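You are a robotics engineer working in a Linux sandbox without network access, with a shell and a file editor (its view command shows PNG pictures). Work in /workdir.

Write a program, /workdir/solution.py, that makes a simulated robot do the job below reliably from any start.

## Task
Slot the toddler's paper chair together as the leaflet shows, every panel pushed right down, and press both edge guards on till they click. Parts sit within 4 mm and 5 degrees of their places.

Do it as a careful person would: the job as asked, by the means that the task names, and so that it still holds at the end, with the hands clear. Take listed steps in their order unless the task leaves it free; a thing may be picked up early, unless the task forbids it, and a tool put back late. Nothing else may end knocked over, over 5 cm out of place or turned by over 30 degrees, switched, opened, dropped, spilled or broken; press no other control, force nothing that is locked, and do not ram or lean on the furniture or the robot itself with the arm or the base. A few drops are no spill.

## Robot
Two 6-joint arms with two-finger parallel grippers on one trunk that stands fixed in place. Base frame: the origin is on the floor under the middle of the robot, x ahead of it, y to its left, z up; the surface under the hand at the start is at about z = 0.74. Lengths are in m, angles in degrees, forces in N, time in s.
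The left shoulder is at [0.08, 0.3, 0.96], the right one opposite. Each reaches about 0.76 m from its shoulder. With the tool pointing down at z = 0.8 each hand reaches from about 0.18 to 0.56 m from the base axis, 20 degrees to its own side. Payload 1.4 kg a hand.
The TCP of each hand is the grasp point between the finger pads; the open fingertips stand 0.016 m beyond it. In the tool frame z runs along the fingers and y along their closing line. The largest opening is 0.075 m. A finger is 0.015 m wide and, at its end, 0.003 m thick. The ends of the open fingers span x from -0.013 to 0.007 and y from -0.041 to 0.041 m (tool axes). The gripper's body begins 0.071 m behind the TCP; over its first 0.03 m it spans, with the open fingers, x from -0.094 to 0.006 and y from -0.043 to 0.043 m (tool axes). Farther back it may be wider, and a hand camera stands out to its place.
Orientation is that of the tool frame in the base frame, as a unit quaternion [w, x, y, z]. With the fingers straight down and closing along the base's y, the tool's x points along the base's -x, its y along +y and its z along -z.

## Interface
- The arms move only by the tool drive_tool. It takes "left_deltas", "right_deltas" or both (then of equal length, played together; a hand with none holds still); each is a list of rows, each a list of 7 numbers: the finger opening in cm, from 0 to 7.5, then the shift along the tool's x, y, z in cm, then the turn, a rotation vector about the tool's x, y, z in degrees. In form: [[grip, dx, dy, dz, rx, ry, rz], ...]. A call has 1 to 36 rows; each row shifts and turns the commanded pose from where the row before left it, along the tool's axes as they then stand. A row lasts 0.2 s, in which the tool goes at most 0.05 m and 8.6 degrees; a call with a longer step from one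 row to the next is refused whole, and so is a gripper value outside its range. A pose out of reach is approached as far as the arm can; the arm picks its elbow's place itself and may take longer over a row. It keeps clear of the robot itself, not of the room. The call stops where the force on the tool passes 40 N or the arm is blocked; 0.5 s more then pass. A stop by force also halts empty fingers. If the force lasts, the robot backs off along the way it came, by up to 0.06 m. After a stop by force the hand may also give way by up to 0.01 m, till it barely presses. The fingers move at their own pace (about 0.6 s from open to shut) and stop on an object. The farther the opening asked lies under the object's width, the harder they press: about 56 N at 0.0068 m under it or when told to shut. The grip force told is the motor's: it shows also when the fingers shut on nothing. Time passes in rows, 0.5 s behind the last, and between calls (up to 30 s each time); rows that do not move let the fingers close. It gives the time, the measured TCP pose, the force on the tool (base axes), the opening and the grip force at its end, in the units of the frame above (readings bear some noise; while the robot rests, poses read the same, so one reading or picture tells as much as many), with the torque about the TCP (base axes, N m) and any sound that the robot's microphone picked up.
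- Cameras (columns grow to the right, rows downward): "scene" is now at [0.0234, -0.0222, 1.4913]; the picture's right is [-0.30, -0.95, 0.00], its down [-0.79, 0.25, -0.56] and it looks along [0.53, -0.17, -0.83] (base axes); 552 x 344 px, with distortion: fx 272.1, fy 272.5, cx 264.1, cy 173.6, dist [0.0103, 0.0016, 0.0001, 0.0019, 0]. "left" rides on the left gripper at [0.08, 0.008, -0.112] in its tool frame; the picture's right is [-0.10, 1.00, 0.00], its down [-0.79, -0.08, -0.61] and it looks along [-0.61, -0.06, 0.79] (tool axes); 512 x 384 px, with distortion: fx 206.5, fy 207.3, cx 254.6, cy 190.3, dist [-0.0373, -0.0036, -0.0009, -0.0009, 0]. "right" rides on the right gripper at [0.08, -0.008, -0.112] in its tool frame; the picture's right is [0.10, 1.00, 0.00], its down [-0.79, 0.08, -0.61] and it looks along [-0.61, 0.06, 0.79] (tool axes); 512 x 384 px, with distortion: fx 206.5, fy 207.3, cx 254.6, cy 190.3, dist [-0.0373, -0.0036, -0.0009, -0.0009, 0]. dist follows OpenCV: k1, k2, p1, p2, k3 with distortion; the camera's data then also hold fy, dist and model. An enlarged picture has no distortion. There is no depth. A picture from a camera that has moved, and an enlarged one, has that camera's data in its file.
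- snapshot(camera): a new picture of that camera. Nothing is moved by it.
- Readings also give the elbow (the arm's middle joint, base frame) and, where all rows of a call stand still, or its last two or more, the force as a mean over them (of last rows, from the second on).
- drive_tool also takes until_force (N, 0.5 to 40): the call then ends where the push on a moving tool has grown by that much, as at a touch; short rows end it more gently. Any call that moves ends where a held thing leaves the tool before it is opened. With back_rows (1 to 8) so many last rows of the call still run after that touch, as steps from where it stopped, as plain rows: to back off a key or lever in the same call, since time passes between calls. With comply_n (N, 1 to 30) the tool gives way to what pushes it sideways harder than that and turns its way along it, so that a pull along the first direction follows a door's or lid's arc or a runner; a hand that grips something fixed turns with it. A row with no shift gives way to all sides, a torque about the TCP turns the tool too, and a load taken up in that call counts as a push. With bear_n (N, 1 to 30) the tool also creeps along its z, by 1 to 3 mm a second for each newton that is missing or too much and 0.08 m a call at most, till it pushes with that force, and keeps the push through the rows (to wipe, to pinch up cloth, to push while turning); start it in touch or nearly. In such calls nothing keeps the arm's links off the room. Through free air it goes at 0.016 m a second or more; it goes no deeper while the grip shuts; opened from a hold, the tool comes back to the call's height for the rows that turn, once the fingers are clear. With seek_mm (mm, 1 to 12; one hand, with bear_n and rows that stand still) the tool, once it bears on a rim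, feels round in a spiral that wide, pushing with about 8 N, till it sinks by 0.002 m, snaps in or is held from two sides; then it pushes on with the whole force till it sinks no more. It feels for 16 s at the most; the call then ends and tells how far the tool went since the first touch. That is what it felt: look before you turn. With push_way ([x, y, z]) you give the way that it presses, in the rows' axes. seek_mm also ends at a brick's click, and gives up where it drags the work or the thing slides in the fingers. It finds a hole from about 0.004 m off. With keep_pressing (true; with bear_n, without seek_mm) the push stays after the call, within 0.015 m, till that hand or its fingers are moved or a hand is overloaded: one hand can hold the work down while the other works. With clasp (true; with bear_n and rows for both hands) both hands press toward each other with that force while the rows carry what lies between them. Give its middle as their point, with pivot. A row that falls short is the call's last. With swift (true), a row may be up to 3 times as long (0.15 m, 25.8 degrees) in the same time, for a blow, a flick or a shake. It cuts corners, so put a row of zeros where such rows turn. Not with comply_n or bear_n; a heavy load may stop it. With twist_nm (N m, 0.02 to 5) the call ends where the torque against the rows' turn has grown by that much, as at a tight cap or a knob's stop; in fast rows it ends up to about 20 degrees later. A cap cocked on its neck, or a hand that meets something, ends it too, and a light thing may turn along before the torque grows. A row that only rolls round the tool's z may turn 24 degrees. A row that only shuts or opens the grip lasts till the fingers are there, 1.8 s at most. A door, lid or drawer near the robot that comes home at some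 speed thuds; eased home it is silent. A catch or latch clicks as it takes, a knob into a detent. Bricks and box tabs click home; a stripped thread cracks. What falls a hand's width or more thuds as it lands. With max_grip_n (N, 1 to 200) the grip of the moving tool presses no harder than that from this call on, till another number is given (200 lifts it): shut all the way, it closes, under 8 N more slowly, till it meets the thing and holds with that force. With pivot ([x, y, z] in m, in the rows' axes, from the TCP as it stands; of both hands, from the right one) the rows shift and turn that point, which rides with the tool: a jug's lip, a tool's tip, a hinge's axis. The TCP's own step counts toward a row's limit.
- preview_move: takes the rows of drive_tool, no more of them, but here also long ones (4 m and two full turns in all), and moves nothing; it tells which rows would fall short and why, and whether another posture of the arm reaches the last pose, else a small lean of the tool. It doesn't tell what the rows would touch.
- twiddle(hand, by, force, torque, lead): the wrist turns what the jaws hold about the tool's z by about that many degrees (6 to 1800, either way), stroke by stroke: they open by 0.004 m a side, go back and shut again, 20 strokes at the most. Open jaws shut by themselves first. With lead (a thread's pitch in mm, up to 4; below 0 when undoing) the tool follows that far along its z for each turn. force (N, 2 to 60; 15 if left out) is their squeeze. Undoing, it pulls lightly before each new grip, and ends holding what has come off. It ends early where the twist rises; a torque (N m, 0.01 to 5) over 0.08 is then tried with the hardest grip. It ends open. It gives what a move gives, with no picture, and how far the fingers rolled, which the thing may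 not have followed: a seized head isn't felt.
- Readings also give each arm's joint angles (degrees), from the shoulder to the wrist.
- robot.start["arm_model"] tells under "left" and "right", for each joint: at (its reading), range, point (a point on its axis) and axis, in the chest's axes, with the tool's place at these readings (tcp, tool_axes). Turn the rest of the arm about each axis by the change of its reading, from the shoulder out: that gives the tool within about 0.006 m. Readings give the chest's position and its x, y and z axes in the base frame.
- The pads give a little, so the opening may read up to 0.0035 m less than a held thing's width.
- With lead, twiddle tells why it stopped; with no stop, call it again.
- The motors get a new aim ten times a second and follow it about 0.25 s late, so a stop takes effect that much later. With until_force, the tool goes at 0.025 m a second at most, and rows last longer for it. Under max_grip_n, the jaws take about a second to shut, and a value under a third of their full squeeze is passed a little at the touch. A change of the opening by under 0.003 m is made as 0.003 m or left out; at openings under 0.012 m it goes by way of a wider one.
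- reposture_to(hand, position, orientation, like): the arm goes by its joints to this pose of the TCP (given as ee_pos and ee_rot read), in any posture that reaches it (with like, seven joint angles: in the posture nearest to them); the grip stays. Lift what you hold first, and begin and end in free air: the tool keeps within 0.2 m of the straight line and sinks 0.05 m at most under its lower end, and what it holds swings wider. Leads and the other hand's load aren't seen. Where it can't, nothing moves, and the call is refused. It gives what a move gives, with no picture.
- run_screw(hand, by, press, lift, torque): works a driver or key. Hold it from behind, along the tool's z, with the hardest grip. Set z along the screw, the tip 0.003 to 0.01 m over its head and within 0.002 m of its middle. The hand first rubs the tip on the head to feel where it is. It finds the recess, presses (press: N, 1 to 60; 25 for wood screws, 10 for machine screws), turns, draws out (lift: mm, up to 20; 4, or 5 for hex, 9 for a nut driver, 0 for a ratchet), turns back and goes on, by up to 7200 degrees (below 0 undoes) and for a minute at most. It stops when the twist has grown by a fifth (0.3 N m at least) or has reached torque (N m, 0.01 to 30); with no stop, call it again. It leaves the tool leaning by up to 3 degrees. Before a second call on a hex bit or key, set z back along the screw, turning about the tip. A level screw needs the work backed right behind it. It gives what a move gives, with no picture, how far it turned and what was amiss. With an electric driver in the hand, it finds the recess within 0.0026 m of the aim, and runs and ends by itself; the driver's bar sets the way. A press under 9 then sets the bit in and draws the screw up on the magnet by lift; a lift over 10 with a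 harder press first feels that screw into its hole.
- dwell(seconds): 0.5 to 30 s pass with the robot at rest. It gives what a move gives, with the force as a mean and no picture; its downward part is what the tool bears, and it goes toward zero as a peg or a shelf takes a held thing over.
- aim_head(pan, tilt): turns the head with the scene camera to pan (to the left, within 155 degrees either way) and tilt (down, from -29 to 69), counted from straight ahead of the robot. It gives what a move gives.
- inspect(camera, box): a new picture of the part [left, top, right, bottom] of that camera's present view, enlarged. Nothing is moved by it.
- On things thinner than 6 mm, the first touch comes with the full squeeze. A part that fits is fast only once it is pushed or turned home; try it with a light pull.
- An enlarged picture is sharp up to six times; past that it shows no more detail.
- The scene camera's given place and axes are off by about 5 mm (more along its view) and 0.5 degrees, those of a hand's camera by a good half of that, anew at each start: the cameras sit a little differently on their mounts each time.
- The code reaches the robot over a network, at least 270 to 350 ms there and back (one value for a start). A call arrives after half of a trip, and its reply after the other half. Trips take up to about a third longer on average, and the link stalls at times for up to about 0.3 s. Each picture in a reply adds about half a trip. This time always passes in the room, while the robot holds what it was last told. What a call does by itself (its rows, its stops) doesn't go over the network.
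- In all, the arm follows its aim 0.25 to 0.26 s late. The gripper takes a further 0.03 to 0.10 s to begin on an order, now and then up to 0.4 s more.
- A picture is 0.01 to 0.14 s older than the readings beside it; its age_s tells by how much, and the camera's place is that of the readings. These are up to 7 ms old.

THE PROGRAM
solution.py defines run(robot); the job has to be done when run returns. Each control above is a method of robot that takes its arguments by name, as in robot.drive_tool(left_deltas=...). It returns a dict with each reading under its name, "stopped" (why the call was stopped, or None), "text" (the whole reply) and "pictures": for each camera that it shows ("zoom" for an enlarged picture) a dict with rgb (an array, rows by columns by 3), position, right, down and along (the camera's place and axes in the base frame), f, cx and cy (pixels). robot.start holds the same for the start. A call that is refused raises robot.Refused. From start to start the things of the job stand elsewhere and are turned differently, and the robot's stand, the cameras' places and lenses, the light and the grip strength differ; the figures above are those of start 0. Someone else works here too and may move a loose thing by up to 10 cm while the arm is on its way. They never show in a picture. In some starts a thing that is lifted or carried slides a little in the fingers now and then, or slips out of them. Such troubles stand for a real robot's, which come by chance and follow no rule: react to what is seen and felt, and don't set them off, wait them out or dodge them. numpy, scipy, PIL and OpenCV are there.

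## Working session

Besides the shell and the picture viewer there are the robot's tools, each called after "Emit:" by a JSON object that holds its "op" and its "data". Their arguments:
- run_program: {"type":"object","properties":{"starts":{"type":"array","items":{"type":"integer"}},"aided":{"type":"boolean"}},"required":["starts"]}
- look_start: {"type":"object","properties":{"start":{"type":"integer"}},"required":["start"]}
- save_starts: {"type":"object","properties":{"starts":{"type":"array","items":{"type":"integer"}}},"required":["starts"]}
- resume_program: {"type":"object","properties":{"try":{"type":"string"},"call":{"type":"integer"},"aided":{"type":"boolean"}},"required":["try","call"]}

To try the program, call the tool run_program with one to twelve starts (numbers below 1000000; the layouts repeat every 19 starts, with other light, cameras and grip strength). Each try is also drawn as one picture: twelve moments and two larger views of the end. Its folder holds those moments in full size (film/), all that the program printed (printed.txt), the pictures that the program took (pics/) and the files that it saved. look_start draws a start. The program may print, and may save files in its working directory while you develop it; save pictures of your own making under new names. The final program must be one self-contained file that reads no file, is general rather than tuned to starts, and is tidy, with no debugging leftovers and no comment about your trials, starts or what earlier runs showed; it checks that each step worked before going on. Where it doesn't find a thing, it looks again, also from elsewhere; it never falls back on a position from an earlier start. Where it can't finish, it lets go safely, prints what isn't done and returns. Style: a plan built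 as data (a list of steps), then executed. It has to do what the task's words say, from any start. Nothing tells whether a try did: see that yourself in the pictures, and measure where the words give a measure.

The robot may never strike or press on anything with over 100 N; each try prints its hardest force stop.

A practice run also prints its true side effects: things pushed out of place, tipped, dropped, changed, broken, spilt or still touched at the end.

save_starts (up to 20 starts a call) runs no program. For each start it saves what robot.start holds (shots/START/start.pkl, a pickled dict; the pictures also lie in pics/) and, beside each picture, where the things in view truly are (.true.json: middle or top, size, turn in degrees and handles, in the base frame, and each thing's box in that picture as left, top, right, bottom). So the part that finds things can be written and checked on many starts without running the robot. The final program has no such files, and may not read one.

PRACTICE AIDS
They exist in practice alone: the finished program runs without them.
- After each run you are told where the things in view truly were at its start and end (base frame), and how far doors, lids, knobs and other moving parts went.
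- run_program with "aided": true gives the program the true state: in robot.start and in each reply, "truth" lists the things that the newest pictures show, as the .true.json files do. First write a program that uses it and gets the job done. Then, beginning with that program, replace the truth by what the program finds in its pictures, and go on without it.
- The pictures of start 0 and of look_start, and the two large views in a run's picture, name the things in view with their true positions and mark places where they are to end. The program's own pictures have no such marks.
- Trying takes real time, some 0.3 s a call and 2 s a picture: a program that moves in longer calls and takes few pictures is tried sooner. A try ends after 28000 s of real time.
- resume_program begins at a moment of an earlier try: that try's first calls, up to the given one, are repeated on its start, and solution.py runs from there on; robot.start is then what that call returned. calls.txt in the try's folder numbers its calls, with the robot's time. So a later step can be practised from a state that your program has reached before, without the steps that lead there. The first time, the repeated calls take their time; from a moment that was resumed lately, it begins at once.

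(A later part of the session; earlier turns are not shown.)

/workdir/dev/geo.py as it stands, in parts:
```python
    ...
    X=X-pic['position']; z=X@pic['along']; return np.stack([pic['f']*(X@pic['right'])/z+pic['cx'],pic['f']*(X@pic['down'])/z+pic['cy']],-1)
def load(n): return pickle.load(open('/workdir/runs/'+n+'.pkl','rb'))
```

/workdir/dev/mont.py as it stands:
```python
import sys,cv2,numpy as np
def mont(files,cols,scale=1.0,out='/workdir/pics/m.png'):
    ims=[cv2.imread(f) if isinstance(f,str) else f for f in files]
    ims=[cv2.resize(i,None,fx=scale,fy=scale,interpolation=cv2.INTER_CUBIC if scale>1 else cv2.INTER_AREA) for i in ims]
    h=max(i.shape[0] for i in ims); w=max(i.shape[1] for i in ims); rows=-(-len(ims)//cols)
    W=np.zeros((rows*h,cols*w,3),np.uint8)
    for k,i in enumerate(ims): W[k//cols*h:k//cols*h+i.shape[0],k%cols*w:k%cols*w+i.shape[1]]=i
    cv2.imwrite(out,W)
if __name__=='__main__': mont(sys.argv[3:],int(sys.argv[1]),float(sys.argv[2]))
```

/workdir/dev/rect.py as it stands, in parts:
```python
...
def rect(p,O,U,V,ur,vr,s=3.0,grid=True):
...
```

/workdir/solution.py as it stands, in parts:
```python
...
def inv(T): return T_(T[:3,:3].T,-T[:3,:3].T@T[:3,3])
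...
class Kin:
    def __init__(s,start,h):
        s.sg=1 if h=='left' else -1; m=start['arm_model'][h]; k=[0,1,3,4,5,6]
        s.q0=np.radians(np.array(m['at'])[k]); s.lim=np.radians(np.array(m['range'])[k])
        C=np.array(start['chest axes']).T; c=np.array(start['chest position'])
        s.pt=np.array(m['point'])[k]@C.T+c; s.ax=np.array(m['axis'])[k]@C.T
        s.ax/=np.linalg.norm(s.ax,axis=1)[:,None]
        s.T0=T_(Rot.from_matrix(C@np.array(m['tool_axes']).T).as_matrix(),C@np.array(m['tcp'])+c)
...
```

View /workdir/pics/m.png

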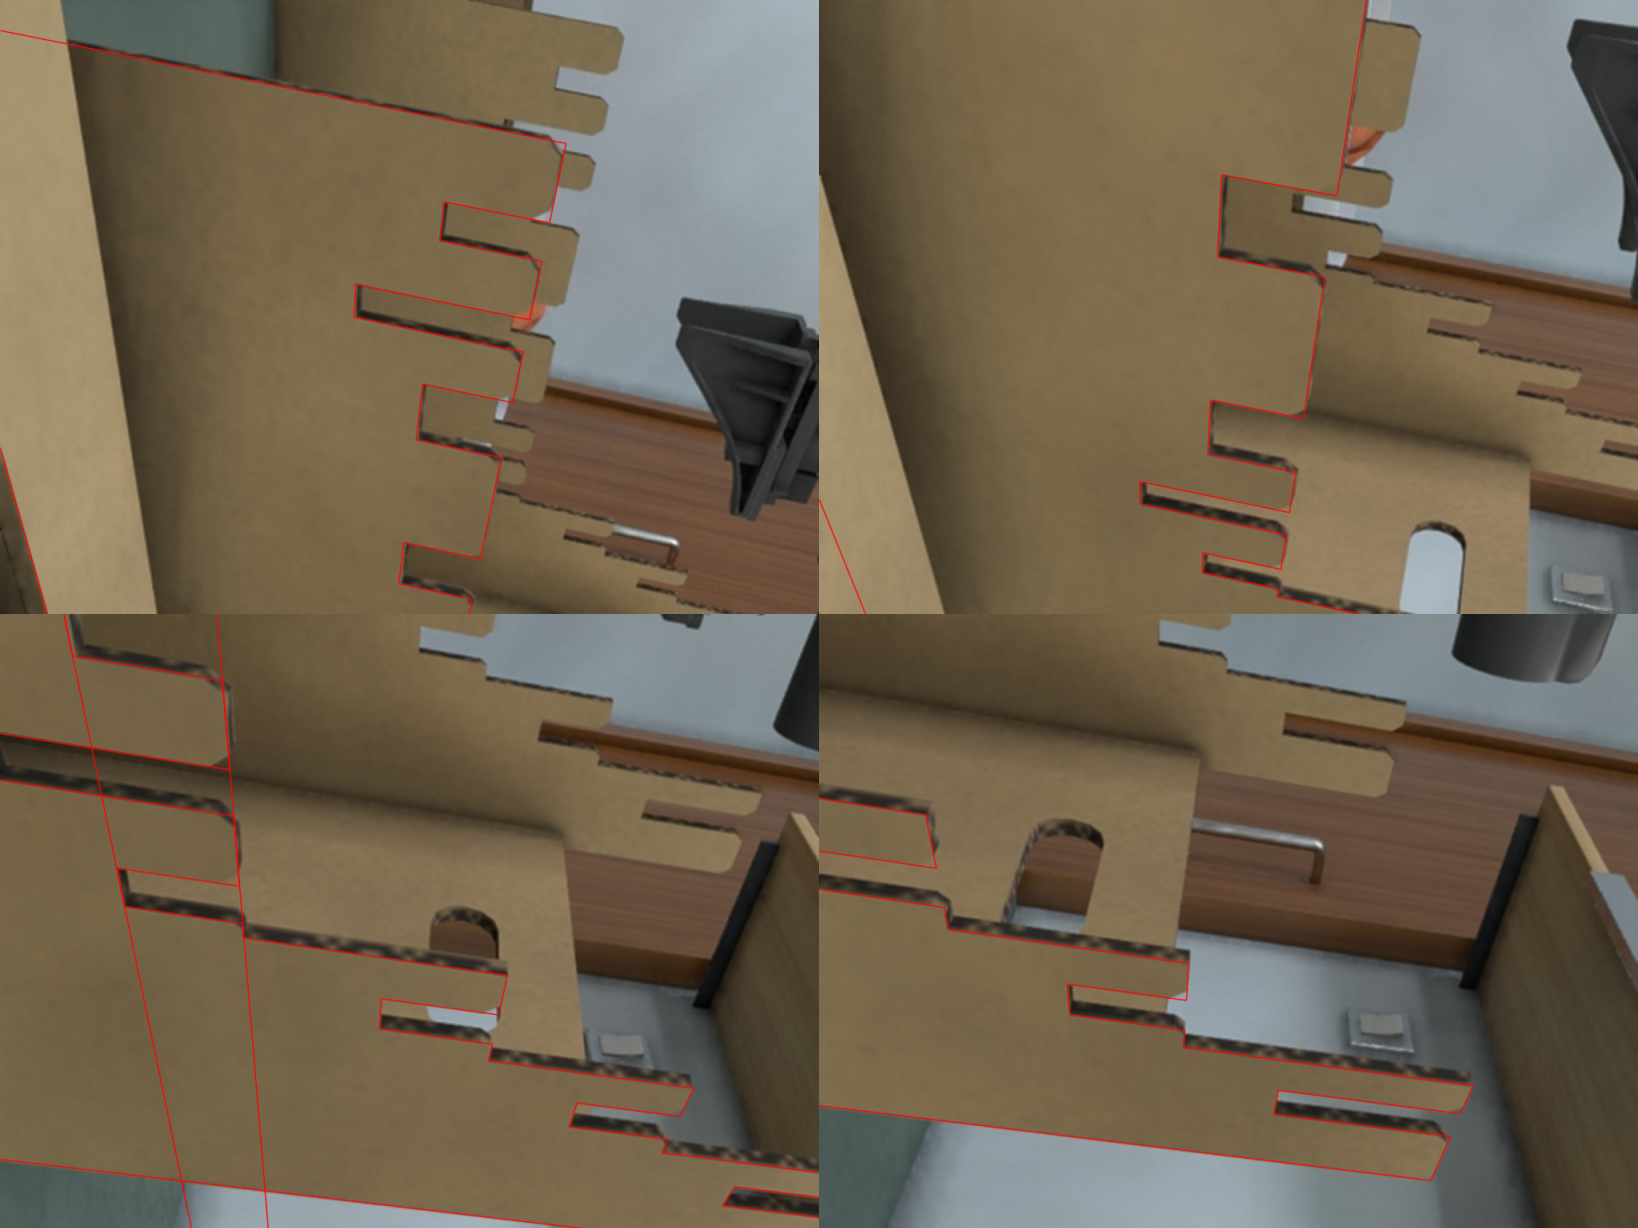

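```bash
cd /workdir/dev
cat > t1.py <<'EOF'
from calib import *
from rect import rect
Ts=pickle.load(open('/tmp/bar.pkl','rb'))[0]
p=load('007_start8/bar_rz'); print(Ts)
a=rect(p,Ts[:3,3]+Ts[:3,0]*0.03+Ts[:3,1]*0.037,-Ts[:3,0],Ts[:3,1],(-140,120),(-40,260),2.4)
q=load('004_start8/side2_z'); b=cv2.resize(np.clip(q['rgb'][100:230,:,::-1]*1.7,0,255).astype('u1'),None,fx=2,fy=2,interpolation=cv2.INTER_CUBIC)
q=load('008_start4/stand'); c=cv2.resize(q['rgb'][200:347,150:400,::-1],None,fx=3,fy=3,interpolation=cv2.INTER_CUBIC)
W=np.zeros((720,624+1024,3),'u1'); W[:,:624]=a[:720,:624]; W[:260,624:]=b; W[265:265+441,624:624+750]=c
cv2.imwrite('../pics/m.png',W)
EOF
python3 t1.py
```

```text
[[ 0.9263  0.0133 -0.3765  0.3805]
 [-0.3743 -0.0816 -0.9237  0.3173]
 [-0.043   0.9966 -0.0706  0.9299]
 [ 0.      0.      0.      1.    ]]
```

View /workdir/pics/m.png

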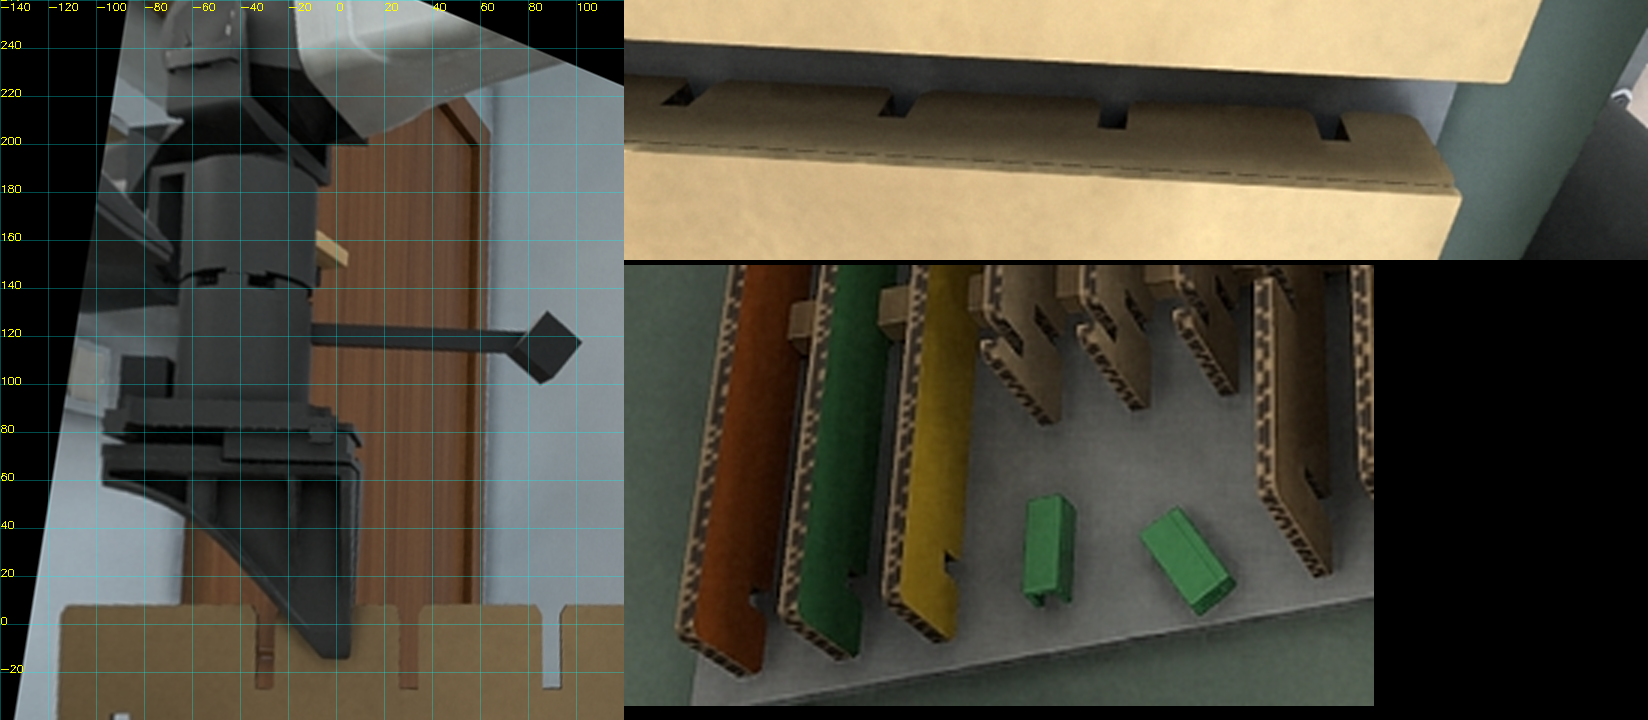

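```bash
cd /workdir/dev
mkdir -p src && cat > src/10_base.py <<'EOF'
"""Slots the toddler's paper chair together and presses its two edge guards on.

Every part is found by fitting its outline to pictures of the head and hand cameras.
The same fit tells where a hand and what it holds truly are, and steers them.
"""
import itertools

import cv2
import numpy as np
from scipy.spatial.transform import Rotation

cv2.setNumThreads(1)

MM = 0.001
DEG = np.pi / 180
X, Y, Z = np.eye(3)


# ---------------------------------------------------------------- poses

def pose(turn=None, at=None):
    """A 4 x 4 pose from a rotation (matrix or vector) and a position."""
    T = np.eye(4)
    if turn is not None:
        turn = np.asarray(turn, float)
        T[:3, :3] = turn if turn.ndim == 2 else cv2.Rodrigues(turn)[0]
    if at is not None:
        T[:3, 3] = at
    return T


def shift(at):
    return pose(None, at)


def inverse(T):
    return pose(T[:3, :3].T, -T[:3, :3].T @ T[:3, 3])


def apply(T, points):
    return np.asarray(points) @ T[:3, :3].T + T[:3, 3]


def turn_of(T):
    return Rotation.from_matrix(T[:3, :3]).as_rotvec()


def twist(A, B):
    """Shift and turn that lead from pose A to pose B, in the axes of A."""
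    D = inverse(A) @ B
    return np.r_[D[:3, 3], turn_of(D)]


def moved(T, step):
    return T @ pose(step[3:], step[:3])


def heading(T):
    return np.arctan2(T[1, 0], T[0, 0])


def unit(v):
    return v / np.maximum(np.linalg.norm(v, axis=-1, keepdims=True), 1e-12)


def spread(shift_mm, turn_deg):
    """Standard deviations of a pose, each given once or per axis."""
    return np.r_[np.broadcast_to(shift_mm, 3) * MM, np.broadcast_to(turn_deg, 3) * DEG]


EOF
cat > src/20_shapes.py <<'EOF'
# ---------------------------------------------------------------- shapes (given in mm)

class Shape:
    """Solid boxes, and short pieces of the edges that a camera may see."""

    def __init__(self, boxes, edges=(), piece=9.0):
        self.boxes = np.array(boxes, float).reshape(-1, 3, 2).transpose(0, 2, 1) * MM
        self.hull = np.array([self.boxes[:, 0].min(0), self.boxes[:, 1].max(0)])
        self.corners = np.array(list(itertools.product(*self.hull.T)))
        pieces = []
        for a, b, face1, face2 in edges:
            count = max(1, round(np.linalg.norm(b - a) / piece))
            pieces += [(a + (b - a) * (k + 0.5) / count, 0.42 * (b - a) / count, face1, face2) for k in range(count)]
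        pieces = np.array(pieces, float).reshape(-1, 4, 3)
        self.middle, self.half, self.faces = pieces[:, 0] * MM, pieces[:, 1] * MM, pieces[:, 2:]


def slotted(x0, x1, z, slots=()):
    """The corners of a level rim; each slot is (middle, width, height of its end)."""
    rim = [(x0, z)]
    for x, width, end in slots:
        rim += [(x - width / 2, z), (x - width / 2, end), (x + width / 2, end), (x + width / 2, z)]
    return rim + [(x1, z)]


def board(top, bottom, middle=0.0, axes=(X, Y, Z), thick=6.0, chamfer=3.0, rims=None):
    """Boxes and edges of a board cut along two rims; rims limits its edges to a range of heights."""
    along, across, up = axes
    boxes, edges, outline = [], [], []
    cuts = sorted({x for x, _ in top + bottom})
    for a, b in zip(cuts, cuts[1:]):
        low, high = ([z for x, z in rim if x <= a][-1] for rim in (bottom, top))
        ends = [along * a + across * (middle - thick / 2) + up * low, along * b + across * (middle + thick / 2) + up * high]
        boxes.append(np.sort(ends, axis=0).T)
    corners = np.array(top + bottom[::-1], float)
    for before, corner, after in zip(np.roll(corners, 1, 0), corners, np.roll(corners, -1, 0)):
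        into, out = unit(corner - before), unit(after - corner)
        convex = into[0] * out[1] < into[1] * out[0]
        outline += [corner - chamfer * into, corner + chamfer * out] if convex and chamfer else [corner]
    points = np.array(outline) @ [along, up] + across * middle
    ways = unit(np.roll(outline, -1, 0) - outline)
    normals = np.c_[-ways[:, 1], ways[:, 0]] @ [along, up]
    side = across * thick / 2
    for k, (a, b) in enumerate(zip(points, np.roll(points, -1, 0))):
        if rims and max(a @ up, b @ up) > rims:
            continue
        edges.append((a - side, a + side, normals[k - 1], normals[k]))
        if np.linalg.norm(b - a) > 4.5:
            edges += [(a + s * side, b + s * side, normals[k], s * across) for s in (-1, 1)]
    return boxes, edges


def block(x, y, z):
    return board(slotted(*x, z[1]), slotted(*x, z[0]), sum(y) / 2, thick=y[1] - y[0], chamfer=0)


def joined(*pieces, **options):
    return Shape([b for boxes, _ in pieces for b in boxes], [e for _, edges in pieces for e in edges], **options)


SEAT = 158.0
SIDE_Y = 120.0
BAR_X = (-108.5, 41.5)
RIB_Y = (-60.0, 0.0, 60.0)
CHANNEL_X = (-108.5, -58.5, -8.5, 41.5)
SLAT_X = (83.5, 105.5, 127.5)
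SLAT_FOOT = (188.5, 241.5, 294.5)
POST_TOP = 344.0


def frame_shape():
    notch = SEAT - 25
    top = slotted(-148.5, 69.5, SEAT, [(-129.5, 8, notch), (BAR_X[0], 8, SEAT - 45), (-83.5, 16, notch),
                                       (-33.5, 16, notch), (16.5, 16, notch), (BAR_X[1], 8, SEAT - 45),
                                       (62.5, 8, notch)])
    for x0, x1, z, x, foot in zip((69.5, 92.5, 114.5), (92.5, 114.5, 148.5), (216.5, 269.5, POST_TOP), SLAT_X, SLAT_FOOT):
        top += slotted(x0, x1, z, [(x, 8, foot)])
    sides = [board(top, slotted(-148.5, 148.5, 0), y) for y in (-SIDE_Y, SIDE_Y)]
    back = board(slotted(-117, 117, BACK_TOP), slotted(-117, 117, 0), BACK_X, (Y, X, Z), chamfer=0)
    return joined(*sides, back)


def channel_shape():
    foot = slotted(-146, 146, -26.5, [(x, 8, -4.5) for x in range(-120, 121, 60)])
    legs = [board(slotted(-146, 146, 26.5), foot, y, rims=20) for y in (-21, 21)]
    top = block((-146, 146), (-24, 24), (20.5, 26.5))
    upper = [e for e in top[1] if min(e[0][2], e[1][2]) > 26]
    ends = [(np.array([x, y, -23.5]), np.array([x, y, 26.5]), np.sign(x) * X, np.sign(abs(y) - 21) * np.sign(y) * Y)
            for x in (-146, 146) for y in (-24, -18, 18, 24)]
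    return joined(*legs, (top[0], upper + ends))


def guard_shape():
    return joined(block((-18, 18), (-6.5, 6.5), (-8.5, 8.5)), piece=5.0)


BACK_X, BACK_TOP = 142.0, 260.0
FRAME = frame_shape()
BAR = joined(board(slotted(-146, 146, 45, [(x, 8, 10) for x in RIB_Y]),
                   slotted(-146, 146, -45, [(x, 8, 0) for x in (-SIDE_Y, SIDE_Y)])))
RIB = joined(board(slotted(-108, 108, 35, [(-96, 8, 10), (-50, 16, 10), (0, 16, 10), (50, 16, 10), (96, 8, 10)]),
                   slotted(-108, 108, -35, [(x, 8, 0) for x in (-75, 75)])))
SLAT = joined(board(slotted(-146, 146, 26), slotted(-146, 146, -26, [(x, 8, -10) for x in (-SIDE_Y, SIDE_Y)])))
CHANNEL = channel_shape()
GUARD = guard_shape()
STAND = joined(block((-155, 155), (-140, 140), (0, 9)))


class Body:
    def __init__(self, name, shape, T):
        self.name, self.shape, self.T = name, shape, T


EOF
cat > src/30_vision.py <<'EOF'
# ---------------------------------------------------------------- fitting outlines to pictures

DIRECTIONS = 12


class View:
    """An undistorted picture, its camera's pose and the bodies that may hide something in it."""

    def __init__(self, picture, T, covers=()):
        self.T, self.covers = T, list(covers)
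        self.f, self.centre = picture["f"], np.array([picture["cx"], picture["cy"]])
        self.rgb = picture["rgb"]
        if "dist" in picture:
            lens = np.array([[self.f, 0, picture["cx"]], [0, picture["fy"], picture["cy"]], [0, 0, 1]])
            even = lens.copy()
            even[1, 1] = self.f
            self.rgb = cv2.undistort(self.rgb, lens, np.array(picture["dist"]), None, even)
        self.size = np.array(self.rgb.shape[1::-1])
        self.tones = cv2.GaussianBlur(np.log(self.rgb.astype(np.float32) + 12), (0, 0), 0.8)
        self.maps = {}

    def project(self, points):
        local = (points - self.T[:3, 3]) @ self.T[:3, :3]
        return self.f * local[..., :2] / np.maximum(local[..., 2:], 0.01) + self.centre

    def on_level(self, pixels, z):
        rays = np.c_[(np.reshape(pixels, (-1, 2)) - self.centre) / self.f, np.ones(np.size(pixels) // 2)] @ self.T[:3, :3].T
        return self.T[:3, 3] + rays * (z - self.T[2, 3]) / rays[:, 2:]

    def holds(self, pixels, margin=3):
        return ((pixels > margin) & (pixels < self.size - 1 - margin)).all(-1)

    def edge_maps(self, blur):
        """For each direction, how strongly the picture shows an edge that runs that way."""
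        if not self.maps:
            gx, gy = (cv2.Sobel(self.tones, cv2.CV_32F, *d, scale=1 / 8) for d in ((1, 0), (0, 1)))
            layers = []
            for angle in np.arange(DIRECTIONS) * np.pi / DIRECTIONS:
                c, s = np.cos(angle), np.sin(angle)
                line = cv2.warpAffine(np.outer(np.arange(9) == 4, np.ones(9)).astype(np.float32),
                                      cv2.getRotationMatrix2D((4, 4), -angle / DEG, 1), (9, 9))
                step = cv2.filter2D(cv2.addWeighted(gy, c, gx, -s, 0), -1, line / line.sum())
                step = np.sqrt(cv2.transform(step * step, np.ones((1, 3))))
                layers.append(step * step / (step * step + 0.04 ** 2))
            layers = np.array(layers)
            self.maps[0] = layers - 0.7 * layers.mean(0)
        if blur not in self.maps:
            self.maps[blur] = np.array([np.pad(cv2.GaussianBlur(m, (0, 0), blur)[1:-1, 1:-1], 1) for m in self.maps[0]])
        return self.maps[blur]

    def profiles(self, pixels, halves, reach):
        """Edge strength across each piece of edge, in half pixels from -reach to reach."""
        normals = unit(halves) @ [[0, 1], [-1, 0]]
        steps = np.arange(-reach - 1.5, reach + 1.6, 0.5)
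        grid = (pixels[:, None, None] + normals[:, None, None] * steps[:, None, None]
                + halves[:, None, None] * np.linspace(-1, 1, 7)[:, None])
        grid = grid.reshape(len(pixels), -1, 2).astype(np.float32)
        strips = cv2.remap(self.tones, grid, None, cv2.INTER_LINEAR, borderMode=cv2.BORDER_REPLICATE)
        strips = strips.reshape(len(pixels), len(steps), 7, 3)
        tone = np.concatenate([strips.mean(2), 1.5 * strips[..., 0].std(2)[..., None]], axis=2)
        return normals, np.linalg.norm(tone[:, 4:] - tone[:, :-4], axis=2) / 2


class Freedom:
    """Bodies and cameras that may have moved together, about a pivot pose, by about sigma."""

    def __init__(self, members, pivot, sigma):
        self.members, self.pivot, self.sigma = list(members), pivot.copy(), sigma
        self.gone = np.zeros(6)

    def move(self, step):
        motion = moved(self.pivot, step) @ inverse(self.pivot)
        for member in self.members:
            member.T = motion @ member.T
        self.pivot = motion @ self.pivot
        self.gone += step

    def sign(self, body, view):
        return (body in self.members) - (view in self.members)


def hidden(points, eye, bodies):
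    """Which points have a box of one of the bodies between them and the eye."""
    result = np.zeros(len(points), bool)

    def crosses(start, ray, length, boxes):
        near, far = np.full((len(start), len(boxes)), 4 * MM), length[:, None]
        for k in range(3):
            a, b = ((boxes[:, end, k] - start[:, k, None]) / ray[:, k, None] for end in (0, 1))
            near, far = np.maximum(near, np.minimum(a, b)), np.minimum(far, np.maximum(a, b))
        return (near < far).any(1)

    for body in bodies:
        local = inverse(body.T)
        start = apply(local, points)
        ray = apply(local, eye) - start
        length = np.linalg.norm(ray, axis=1)
        ray = ray / length[:, None] + 1e-9
        near = np.flatnonzero(~result & crosses(start, ray, length, body.shape.hull[None]))
        result[near] = crosses(start[near], ray[near], length[near], body.shape.boxes + [[0.2 * MM], [-0.2 * MM]])
    return result


def seen_edges(view, body, bodies, margin=3):
    """Indices of the body's pieces of edge that the view should show."""
    shape, eye = body.shape, view.T[:3, 3]
    points = apply(body.T, shape.middle)
    pixels = view.project(points)
    toward = unit(apply(inverse(body.T), eye) - shape.middle)
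    facing = (shape.faces * toward[:, None]).sum(2).max(1) > 0.02
    ahead = (points - eye) @ view.T[:3, 2] > 0.03
    long = np.linalg.norm(view.project(apply(body.T, shape.middle + shape.half)) - pixels, axis=1) > 1.0
    index = np.flatnonzero(facing & ahead & long & view.holds(pixels, margin))
    return index[~hidden(points[index], eye, list(bodies) + view.covers)]


def edge_score(view, points, angles, blur):
    """Mean edge strength under candidate sets of points (candidates, points, 3)."""
    pixels = np.clip(view.project(points) + 0.5, 0, view.size - 1).astype(int)
    layer = np.round(angles * DIRECTIONS / np.pi).astype(int) % DIRECTIONS
    return view.edge_maps(blur)[layer, pixels[..., 1], pixels[..., 0]].mean(-1)


def search(freedom, views, bodies, others=(), tries=1500):
    """Moves one freedom to where its edges best meet those of the pictures, within about 3 sigma."""
    random = np.random.default_rng(0)
    groups = []
    for view in views:
        parts = [(freedom.sign(b, view), b, seen_edges(view, b, [*bodies, *others]))
                 for b in bodies if freedom.sign(b, view)]
        if sum(len(index) for *_, index in parts) < 12:
            continue
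        points = np.vstack([apply(b.T, b.shape.middle[index]) for _, b, index in parts])
        tips = np.vstack([apply(b.T, (b.shape.middle + b.shape.half)[index]) for _, b, index in parts])
        way = view.project(tips) - view.project(points)
        angles = np.arctan2(way[:, 1], way[:, 0]) % np.pi
        alike = np.cos(2 * (angles[:, None] - angles[None, ::4])) > 0.8
        rarity = 1 / np.sqrt(1 + alike.sum(1))
        pick = random.choice(len(points), min(220, len(points)), replace=False, p=rarity / rarity.sum())
        groups.append((view, parts[0][0], apply(inverse(freedom.pivot), points[pick]), angles[pick]))
    if not groups:
        return

    def score(steps, blur):
        turns = Rotation.from_rotvec(steps[:, 3:]).as_matrix()
        total = -0.004 * (((steps + freedom.gone) / freedom.sigma) ** 2).sum(1)
        for view, sign, points, angles in groups:
            if sign > 0:
                points = points @ turns.transpose(0, 2, 1) + steps[:, None, :3]
            else:
                points = (points - steps[:, None, :3]) @ turns
            total += edge_score(view, apply(freedom.pivot, points), angles, blur) * min(1, len(angles) / 120)
        return total

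    steps = random.normal(size=(tries, 6)) * freedom.sigma - freedom.gone
    steps[0] = 0
    for blur, keep, scatter in ((4, 60, 0.4), (4, 40, 0.25), (2, 25, 0.15), (2, 15, 0.08), (1, 8, 0.04)):
        best = steps[np.argsort(-score(steps, blur))[:keep]]
        children = best[random.integers(keep, size=tries // 3)]
        mixed = (best[random.integers(keep, size=len(children))] - best[random.integers(keep, size=len(children))])
        steps = np.vstack([best, children + random.normal(size=children.shape) * freedom.sigma * scatter * 0.5
                           + mixed * random.random((len(children), 1)) * 0.6])
    freedom.move(steps[score(steps, 1).argmax()])


def refine(freedoms, views, bodies, others=(), reaches=(5, 4, 3, 2, 2, 2)):
    """Least squares on the nearest edges. Returns the freedoms' covariances."""
    sigma = np.concatenate([f.sigma for f in freedoms])
    everything = [*bodies, *others]
    for k, reach in enumerate(reaches):
        if k in (0, 3):
            seen = [(view, body, seen_edges(view, body, everything)) for view in views for body in bodies
                    if any(f.sign(body, view) for f in freedoms)]
        normal = np.diag(sigma ** -2.0)
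        right = -np.concatenate([f.gone for f in freedoms]) / sigma ** 2
        for view, body, index in seen:
            if not len(index):
                continue
            points, normals, offsets, weights = edge_offsets(view, body, index, reach)
            local = (points - view.T[:3, 3]) @ view.T[:3, :3]
            slope = np.c_[normals, -(normals * local[:, :2]).sum(1) / local[:, 2]] * view.f / local[:, 2:]
            slope = slope @ view.T[:3, :3].T
            rows = np.hstack([f.sign(body, view) * np.hstack([slope @ f.pivot[:3, :3], np.cross(
                points - f.pivot[:3, 3], slope) @ f.pivot[:3, :3]]) for f in freedoms])
            weights = weights / (1 + (offsets / (0.35 * reach)) ** 2) / 1.2 ** 2
            normal += rows.T @ (rows * weights[:, None])
            right += rows.T @ (offsets * weights)
        step = np.linalg.solve(normal, right)
        for k, freedom in enumerate(freedoms):
            freedom.move(step[6 * k:6 * k + 6])
    return np.sqrt(np.diag(np.linalg.inv(normal))).reshape(-1, 6)


def edge_offsets(view, body, index, reach):
    """For pieces of edge: where they are, their normals in the picture, how far off the picture's edge is, its weight."""
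    points = apply(body.T, body.shape.middle[index])
    pixels = view.project(points)
    halves = view.project(apply(body.T, (body.shape.middle + body.shape.half)[index])) - pixels
    normals, strength = view.profiles(pixels, halves, reach)
    before, here, after = strength[:, :-2], strength[:, 1:-1], strength[:, 2:]
    steps = np.arange(-reach, reach + 0.1, 0.5)
    clear = here ** 2 / (here ** 2 + 0.04 ** 2) * ((here > before) & (here >= after) & (here > 0.015))
    rows, best = np.arange(len(index)), (clear * np.sqrt(here) * np.exp(-(steps / reach) ** 2)).argmax(1)
    before, here, after = before[rows, best], here[rows, best], after[rows, best]
    offsets = steps[best] + 0.25 * (after - before) / np.maximum(2 * here - before - after, 1e-6) * (clear[rows, best] > 0)
    return points, normals, offsets, clear[rows, best]


def agreement(views, body, others):
    """The share of the body's visible edges that the pictures show in their place, and their number."""
    hits = []
    for view in views:
        index = seen_edges(view, body, [body, *(b for b in others if b is not body)])
        if len(index):
            _, _, offsets, weights = edge_offsets(view, body, index, 3)
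            hits += list((abs(offsets) < 1.1) & (weights > 0.25))
    return (np.mean(hits) if hits else 0.0), len(hits)


EOF
cat > dv.py <<'EOF'
import glob,pickle,sys,time,json,os
import numpy as np,cv2
np.set_printoptions(precision=3,suppress=True,linewidth=170)
for f in sorted(glob.glob('/workdir/dev/src/[1-9]*.py')): exec(compile(open(f).read(),f,'exec'))
from mont import mont
def load(n): return pickle.load(open('/workdir/runs/'+n+'.pkl','rb'))
def camT(p): return pose(Rotation.from_matrix(np.array([p['right'],p['down'],p['along']]).T).as_matrix(),p['position'])
def draw(view,bodies,others=(),s=2,gain=1.3,reach=3):
    im=cv2.resize(np.clip(view.rgb[...,::-1]*gain,0,255).astype('u1'),None,fx=s,fy=s,interpolation=cv2.INTER_CUBIC)
    for b in bodies:
        i=seen_edges(view,b,[*bodies,*others])
        if not len(i): continue
        _,_,off,w=edge_offsets(view,b,i,reach)
        A=view.project(apply(b.T,(b.shape.middle-.6*b.shape.half)[i])); B=view.project(apply(b.T,(b.shape.middle+.6*b.shape.half)[i]))
        for a,c,o,k in zip(A,B,off,w):
            cv2.line(im,tuple((((a+.5)*s-.5)*16).astype(int).tolist()),tuple((((c+.5)*s-.5)*16).astype(int).tolist()),(0,255,0) if abs(o)<1.1 and k>.25 else (0,0,255),1,cv2.LINE_AA,4)
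    return im
def tpose(t,dyaw=0,z=None):
    c=list(t['centre']); c[2]=c[2] if z is None else z
    return pose([0,0,(t['yaw']+dyaw)*DEG],c)
EOF
cat > t1.py <<'EOF'
from dv import *
ims=[]
for s in (1,4,5,9,16):
    p=load(f'008_start{s}/frame'); v=View(p,camT(p))
    t=[t for t in p['truth'] if 'frame' in t['name']][0]
    fr=Body('frame',FRAME,tpose(t,90,0.74)); t0=time.process_time()
    F=Freedom([v],fr.T@shift([0,0,.15]),spread(7,0.7))
    search(F,[v],[fr]); t1=time.process_time(); sd=refine([F],[v],[fr])
    print(s,F.gone[:3]*1e3,F.gone[3:]/DEG,sd[0,:3]*1e3,agreement([v],fr,[]),t1-t0,time.process_time()-t1)
    ims.append(draw(v,[fr],s=3)[:,400:1250])
mont(ims[:2],2)
EOF
python3 t1.py
```

```text
1 [-1.2   -9.786 -1.648] [-0.846  0.577  0.229] [0.498 0.159 0.525] (np.float64(0.7596774193548387), 620) 0.13758469399999995 0.031027372000000053
4 [-6.785  4.582 -1.571] [ 0.138  0.704 -0.527] [0.374 0.13  0.476] (np.float64(0.8), 665) 0.09417558599999998 0.032629443000000036
5 [ 3.11   6.28  -5.815] [-0.135  0.286  0.815] [0.381 0.124 0.459] (np.float64(0.8137829912023461), 682) 0.0938607170000001 0.03334516199999993
9 [ 1.449 -0.918 -3.054] [-0.127  0.337 -0.645] [0.455 0.135 0.469] (np.float64(0.8347953216374269), 684) 0.09470666699999997 0.03389888299999999
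16 [ 9.737  4.029 -6.12 ] [ 0.775 -0.075 -0.216] [0.433 0.183 0.506] (np.float64(0.8009950248756219), 603) 0.09769182799999987 0.03015060100000011
```

View /workdir/pics/m.png

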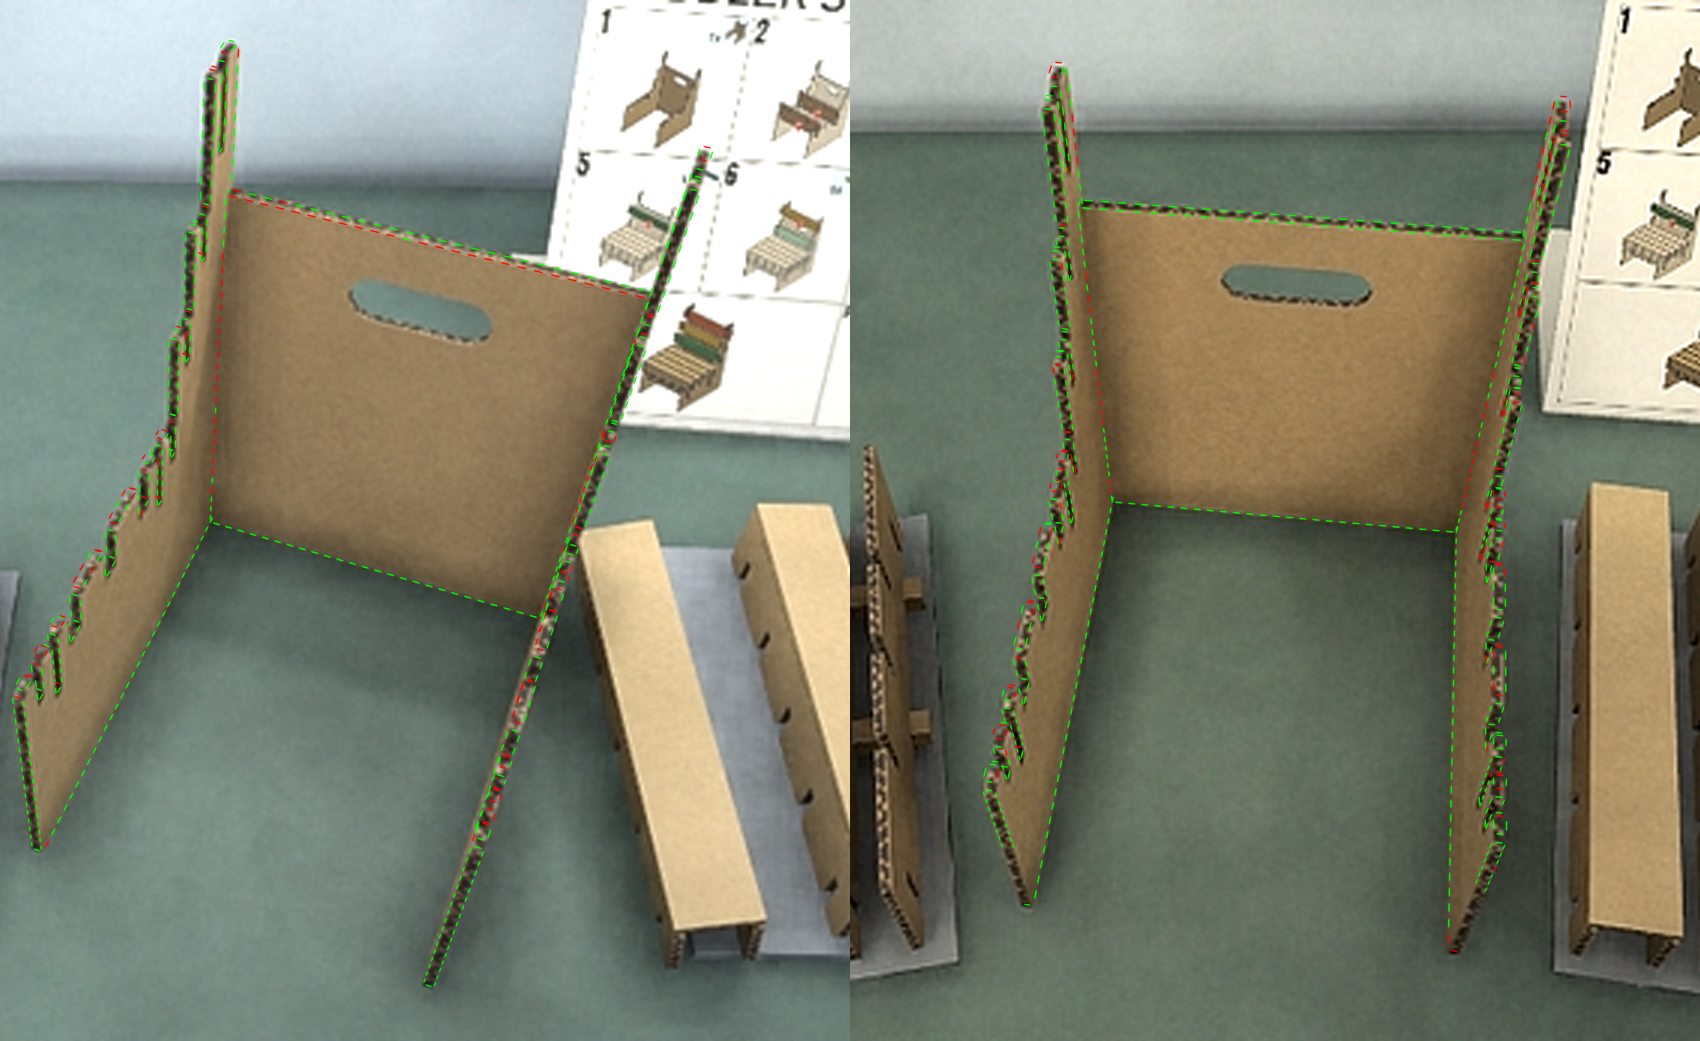

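```bash
cd /workdir/dev && cat > t1.py <<'EOF'
import dv
from dv import *
def mk(p):
    S=p['seat']; notch=S-25
    top = slotted(-148.5, 69.5, S, [(-129.5, 8, notch), (BAR_X[0], 8, S - 45), (-83.5, 16, notch),(-33.5, 16, notch), (16.5, 16, notch), (BAR_X[1], 8, S - 45),(62.5, 8, notch)])
    for x0, x1, z, x, foot in zip((69.5, 92.5, 114.5), (92.5, 114.5, 148.5), (p['z1'], p['z1']+p['dz'], p['H']), SLAT_X, [p['z1']-p['d']+k*p['dz'] for k in range(3)]):
        top += slotted(x0, x1, z, [(x, 8, foot)])
    sides = [board(top, slotted(-148.5, 148.5, 0), y) for y in (-SIDE_Y, SIDE_Y)]
    back = board(slotted(-117, 117, p['bt']), slotted(-117, 117, 0), p['bx'], (Y, X, Z), chamfer=0)
    return joined(*sides, back)
p=dict(seat=158,z1=216.5,dz=53,d=28,H=344,bt=260,bx=142)
items=[]
for n in [f'008_start{s}/frame' for s in (1,4,5,9,16)]+['007_start8/'+n for n in('s1z','s2z','s3z','s4z')]+['005_start8/'+n for n in('s2z','s3z','s1z')]:
    q=load(n); v=View(q,camT(q)); t=[t for t in q['truth'] if 'frame' in t['name']][0]
    fr=Body('frame',mk(p),tpose(t,90,0.74)); hand=q['cam']!='scene'
    F=Freedom([v],pose(None,q['state']['right_ee_pos']) if hand else fr.T@shift([0,0,.15]),spread(7,2.5 if hand else 0.7))
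    search(F,[v],[fr],tries=4000); refine([F],[v],[fr]); items.append((v,fr,F)); print(n,F.gone[:3]*1e3,F.gone[3:]/DEG,agreement([v],fr,[]))
for it in range(4):
    sh=mk(p); A=[];b=[]
    D={k:mk(dict(p,**{k:p[k]+0.05})) for k in p}
    N=np.zeros((len(p),)*2); g=np.zeros(len(p))
    for v,fr,F in items:
        fr.shape=sh; refine([F],[v],[fr]); i=seen_edges(v,fr,[fr])
        pts,n,off,w=edge_offsets(v,fr,i,3); x0=v.project(pts); w=w/(1+off**2)
        J=np.array([((v.project(apply(fr.T,D[k].middle[i]))-x0)*n).sum(1)/0.05 for k in p]).T
        C=np.array([((v.project(apply(pose(e[3:],e[:3]),pts))-x0)*n).sum(1)/1e-5 for e in np.eye(6)*1e-5]).T
        J=J-C@np.linalg.solve(C.T@(C*w[:,None]),C.T@(J*w[:,None])); N+=J.T@(J*w[:,None]); g+=J.T@(off*w)
    N[4,4]+=0
    d=np.linalg.solve(N,g); p={k:round(float(p[k]+x),2) for k,x in zip(p,d)}; print(p,np.sqrt(np.diag(np.linalg.inv(N))))
EOF
python3 t1.py 2>&1 | tail -20
```

```text
008_start1/frame [-1.2   -9.771 -2.69 ] [-0.798  0.42   0.229] (np.float64(0.7580645161290323), 620)
008_start4/frame [-6.905  4.562 -1.525] [ 0.142  0.689 -0.514] (np.float64(0.8024132730015083), 663)
008_start5/frame [ 3.241  6.288 -5.748] [-0.149  0.343  0.822] (np.float64(0.8076358296622613), 681)
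008_start9/frame [ 1.324 -0.874 -3.073] [-0.134  0.302 -0.643] (np.float64(0.8316251830161054), 683)
008_start16/frame [ 9.703  4.012 -6.143] [ 0.779 -0.085 -0.216] (np.float64(0.804635761589404), 604)
007_start8/s1z [-5.669 -7.401  3.16 ] [-0.586 -3.075 -0.601] (np.float64(0.7871621621621622), 296)
007_start8/s2z [-2.371 -3.513  8.086] [-0.254 -2.056 -0.384] (np.float64(0.8274509803921568), 255)
007_start8/s3z [-12.302  -7.325  11.807] [-0.059 -2.096 -0.328] (np.float64(0.7655677655677655), 273)
007_start8/s4z [-12.841  -8.503   7.892] [ 0.248 -2.122 -0.304] (np.float64(0.7757847533632287), 223)
005_start8/s2z [-2.369 -6.81   6.116] [-1.05  -2.445 -0.472] (np.float64(0.7050691244239631), 434)
005_start8/s3z [-3.496 -6.531 10.649] [-0.574 -2.072 -0.768] (np.float64(0.750733137829912), 341)
005_start8/s1z [-1.817 -7.381  3.85 ] [-0.771 -3.19  -0.819] (np.float64(0.7509433962264151), 265)
{'seat': 157.19, 'z1': 216.3, 'dz': 53.24, 'd': 28.08, 'H': 344.08, 'bt': 260.38, 'bx': 142.37} [0.348 0.358 0.133 0.166 0.391 0.335 0.113]
{'seat': 156.52, 'z1': 216.16, 'dz': 53.59, 'd': 28.12, 'H': 344.58, 'bt': 260.93, 'bx': 142.71} [0.33  0.34  0.129 0.172 0.38  0.321 0.109]
{'seat': 156.0, 'z1': 216.04, 'dz': 53.91, 'd': 28.17, 'H': 345.06, 'bt': 261.35, 'bx': 143.05} [0.342 0.348 0.114 0.143 0.393 0.333 0.106]
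{'seat': 155.13, 'z1': 215.66, 'dz': 54.04, 'd': 28.2, 'H': 344.72, 'bt': 261.28, 'bx': 143.06} [0.42  0.43  0.132 0.154 0.491 0.425 0.141]
```

```bash
cd /workdir/dev && sed -i 's/p=dict(seat=158.*/p=dict(seat=154,z1=214,dz=54,d=28,H=344,bt=260,bx=143.5)/; s/for it in range(4)/for it in range(8)/' t1.py && python3 t1.py 2>&1 | awk 'NR<=12{print $1,$(NF-1)} NR>12{print}' | cut -c1-110
```

```text
008_start1/frame (np.float64(0.8126009693053312),
008_start4/frame (np.float64(0.8138138138138138),
008_start5/frame (np.float64(0.83601756954612),
008_start9/frame (np.float64(0.8867924528301887),
008_start16/frame (np.float64(0.8397976391231029),
007_start8/s1z (np.float64(0.8082191780821918),
007_start8/s2z (np.float64(0.8576923076923076),
007_start8/s3z (np.float64(0.8308823529411765),
007_start8/s4z (np.float64(0.8873873873873874),
005_start8/s2z (np.float64(0.7819025522041764),
005_start8/s3z (np.float64(0.7941176470588235),
005_start8/s1z (np.float64(0.7576923076923077),
{'seat': 154.13, 'z1': 214.36, 'dz': 54.16, 'd': 28.12, 'H': 344.4, 'bt': 260.35, 'bx': 143.65} [0.296 0.305 0
{'seat': 154.17, 'z1': 214.52, 'dz': 54.22, 'd': 28.17, 'H': 344.58, 'bt': 260.53, 'bx': 143.78} [0.296 0.305 
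{'seat': 154.17, 'z1': 214.58, 'dz': 54.25, 'd': 28.2, 'H': 344.65, 'bt': 260.59, 'bx': 143.9} [0.296 0.305 0.
{'seat': 153.73, 'z1': 213.92, 'dz': 54.08, 'd': 28.1, 'H': 343.3, 'bt': 259.67, 'bx': 143.42} [0.42  0.432 0.
Traceback (most recent call last):
  File "/workdir/dev/t1.py", line 24, in <module>
    pts,n,off,w=edge_offsets(v,fr,i,3); x0=v.project(pts); w=w/(1+off**2)
                ~~~~~~~~~~~~^^^^^^^^^^
  File "/workdir/dev/src/30_vision.py", line 199, in edge_offsets
    normals, strength = view.profiles(pixels, halves, reach)
                        ~~~~~~~~~~~~~^^^^^^^^^^^^^^^^^^^^^^^
  File "/workdir/dev/src/30_vision.py", line 57, in profiles
    grid = grid.reshape(len(pixels), -1, 2).astype(np.float32)
           ~~~~~~~~~~~~^^^^^^^^^^^^^^^^^^^^
ValueError: cannot reshape array of size 0 into shape (0,newaxis,2)
```

```bash
cd /workdir/dev && sed -i 's/^SEAT = 158.0/SEAT = 154.0/; s/^SLAT_FOOT = .*/SLAT_FOOT = (186.0, 240.0, 294.0)/; s/(216.5, 269.5, POST_TOP)/(214, 268, POST_TOP)/; s/^BACK_X, BACK_TOP = .*/BACK_X, BACK_TOP = 143.5, 260.0/' src/20_shapes.py
cat > t1.py <<'EOF'
from dv import *
import matplotlib
EOF
cat > t1.py <<'EOF'
from dv import *
C={k:[] for k in('frame','chan','bar','red','green','yellow','guard','table','stand')}
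for s in range(19):
    st=pickle.load(open(f'/workdir/shots/{s}/start.pkl','rb')); T=json.load(open(f'/workdir/shots/{s}/pics/000_scene.true.json'))['things']
    p=st['pictures']['scene']; v=View(p,camT(p))
    def at(P):
        x=np.round(v.project(np.array(P))).astype(int); x=x[v.holds(x)]; t=np.median(v.tones[x[:,1],x[:,0]],0); return [t[0]-t[1],t[1]-t[2],t[1]]
    g=lambda n:[t for t in T if n in t['name']]
    F=tpose(g('frame')[0],90,.74); C['frame'].append(at(apply(F,[[.14,y,.12] for y in(-.05,0,.05)]))); C['table'].append(at(apply(F,[[0,y,0] for y in(-.05,0,.05)])))
    C['chan'].append(at(np.vstack([apply(tpose(t),[[x,0,.026] for x in(-.12,-.08,0.1)]) for t in g('channel')])))
    C['bar'].append(at(np.vstack([apply(tpose(t),[[x,0,.01] for x in(-.1,-.08,0.1)]) for t in g('bar')])))
    sl=sorted(g('slat'),key=lambda t:t['centre'][1])
    for n,t in zip(('yellow','green','red'),sl): C[n].append(at(apply(tpose(t),[[x,0,.005] for x in np.linspace(-.14,-.05,7)])))
    C['guard'].append(at([t['centre'] for t in g('guard')]))
for k,v in C.items():
    if v: print(k,'\n',np.sort(np.array(v),0).T.round(2)[:,[0,2,5,9,13,16,18]])
EOF
python3 t1.py
```

```text
frame 
 [[0.12 0.14 0.16 0.17 0.18 0.2  0.21]
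 [0.24 0.27 0.28 0.29 0.3  0.32 0.36]
 [4.59 4.62 4.68 4.7  4.8  4.9  4.94]]
chan 
 [[0.04 0.08 0.12 0.13 0.15 0.17 0.18]
 [0.15 0.22 0.23 0.25 0.27 0.29 0.31]
 [4.6  4.82 4.88 4.97 5.01 5.13 5.18]]
bar 
 [[0.07 0.11 0.16 0.17 0.2  0.22 0.24]
 [0.12 0.18 0.22 0.28 0.3  0.32 0.32]
 [3.74 3.89 3.98 4.06 4.15 4.24 4.35]]
red 
 [[-0.    0.03  0.41  0.51  0.59  0.6   0.63]
 [ 0.    0.03  0.46  0.56  0.65  0.67  0.74]
 [ 3.48  3.55  3.68  3.78  4.02  5.01  5.12]]
green 
 [[-0.55 -0.49 -0.49 -0.41 -0.32 -0.07  0.01]
 [ 0.01  0.25  0.35  0.37  0.4   0.42  0.43]
 [ 3.65  3.84  3.9   3.98  4.04  4.23  5.09]]
yellow 
 [[0.07 0.13 0.15 0.18 0.21 0.23 0.24]
 [0.27 0.51 0.88 0.98 1.06 1.11 1.13]
 [4.22 4.3  4.37 4.4  4.51 4.55 4.74]]
guard 
 [[-0.53 -0.51 -0.5  -0.46 -0.3  -0.08 -0.06]
 [ 0.    0.04  0.25  0.3   0.34  0.39  0.39]
 [ 4.    4.31  4.39  4.52  4.57  4.81  4.85]]
table 
 [[-0.17 -0.14 -0.13 -0.11 -0.1  -0.08 -0.06]
 [ 0.05  0.06  0.07  0.07  0.09  0.11  0.14]
 [ 4.47  4.52  4.58  4.67  4.72  4.77  4.83]]
```

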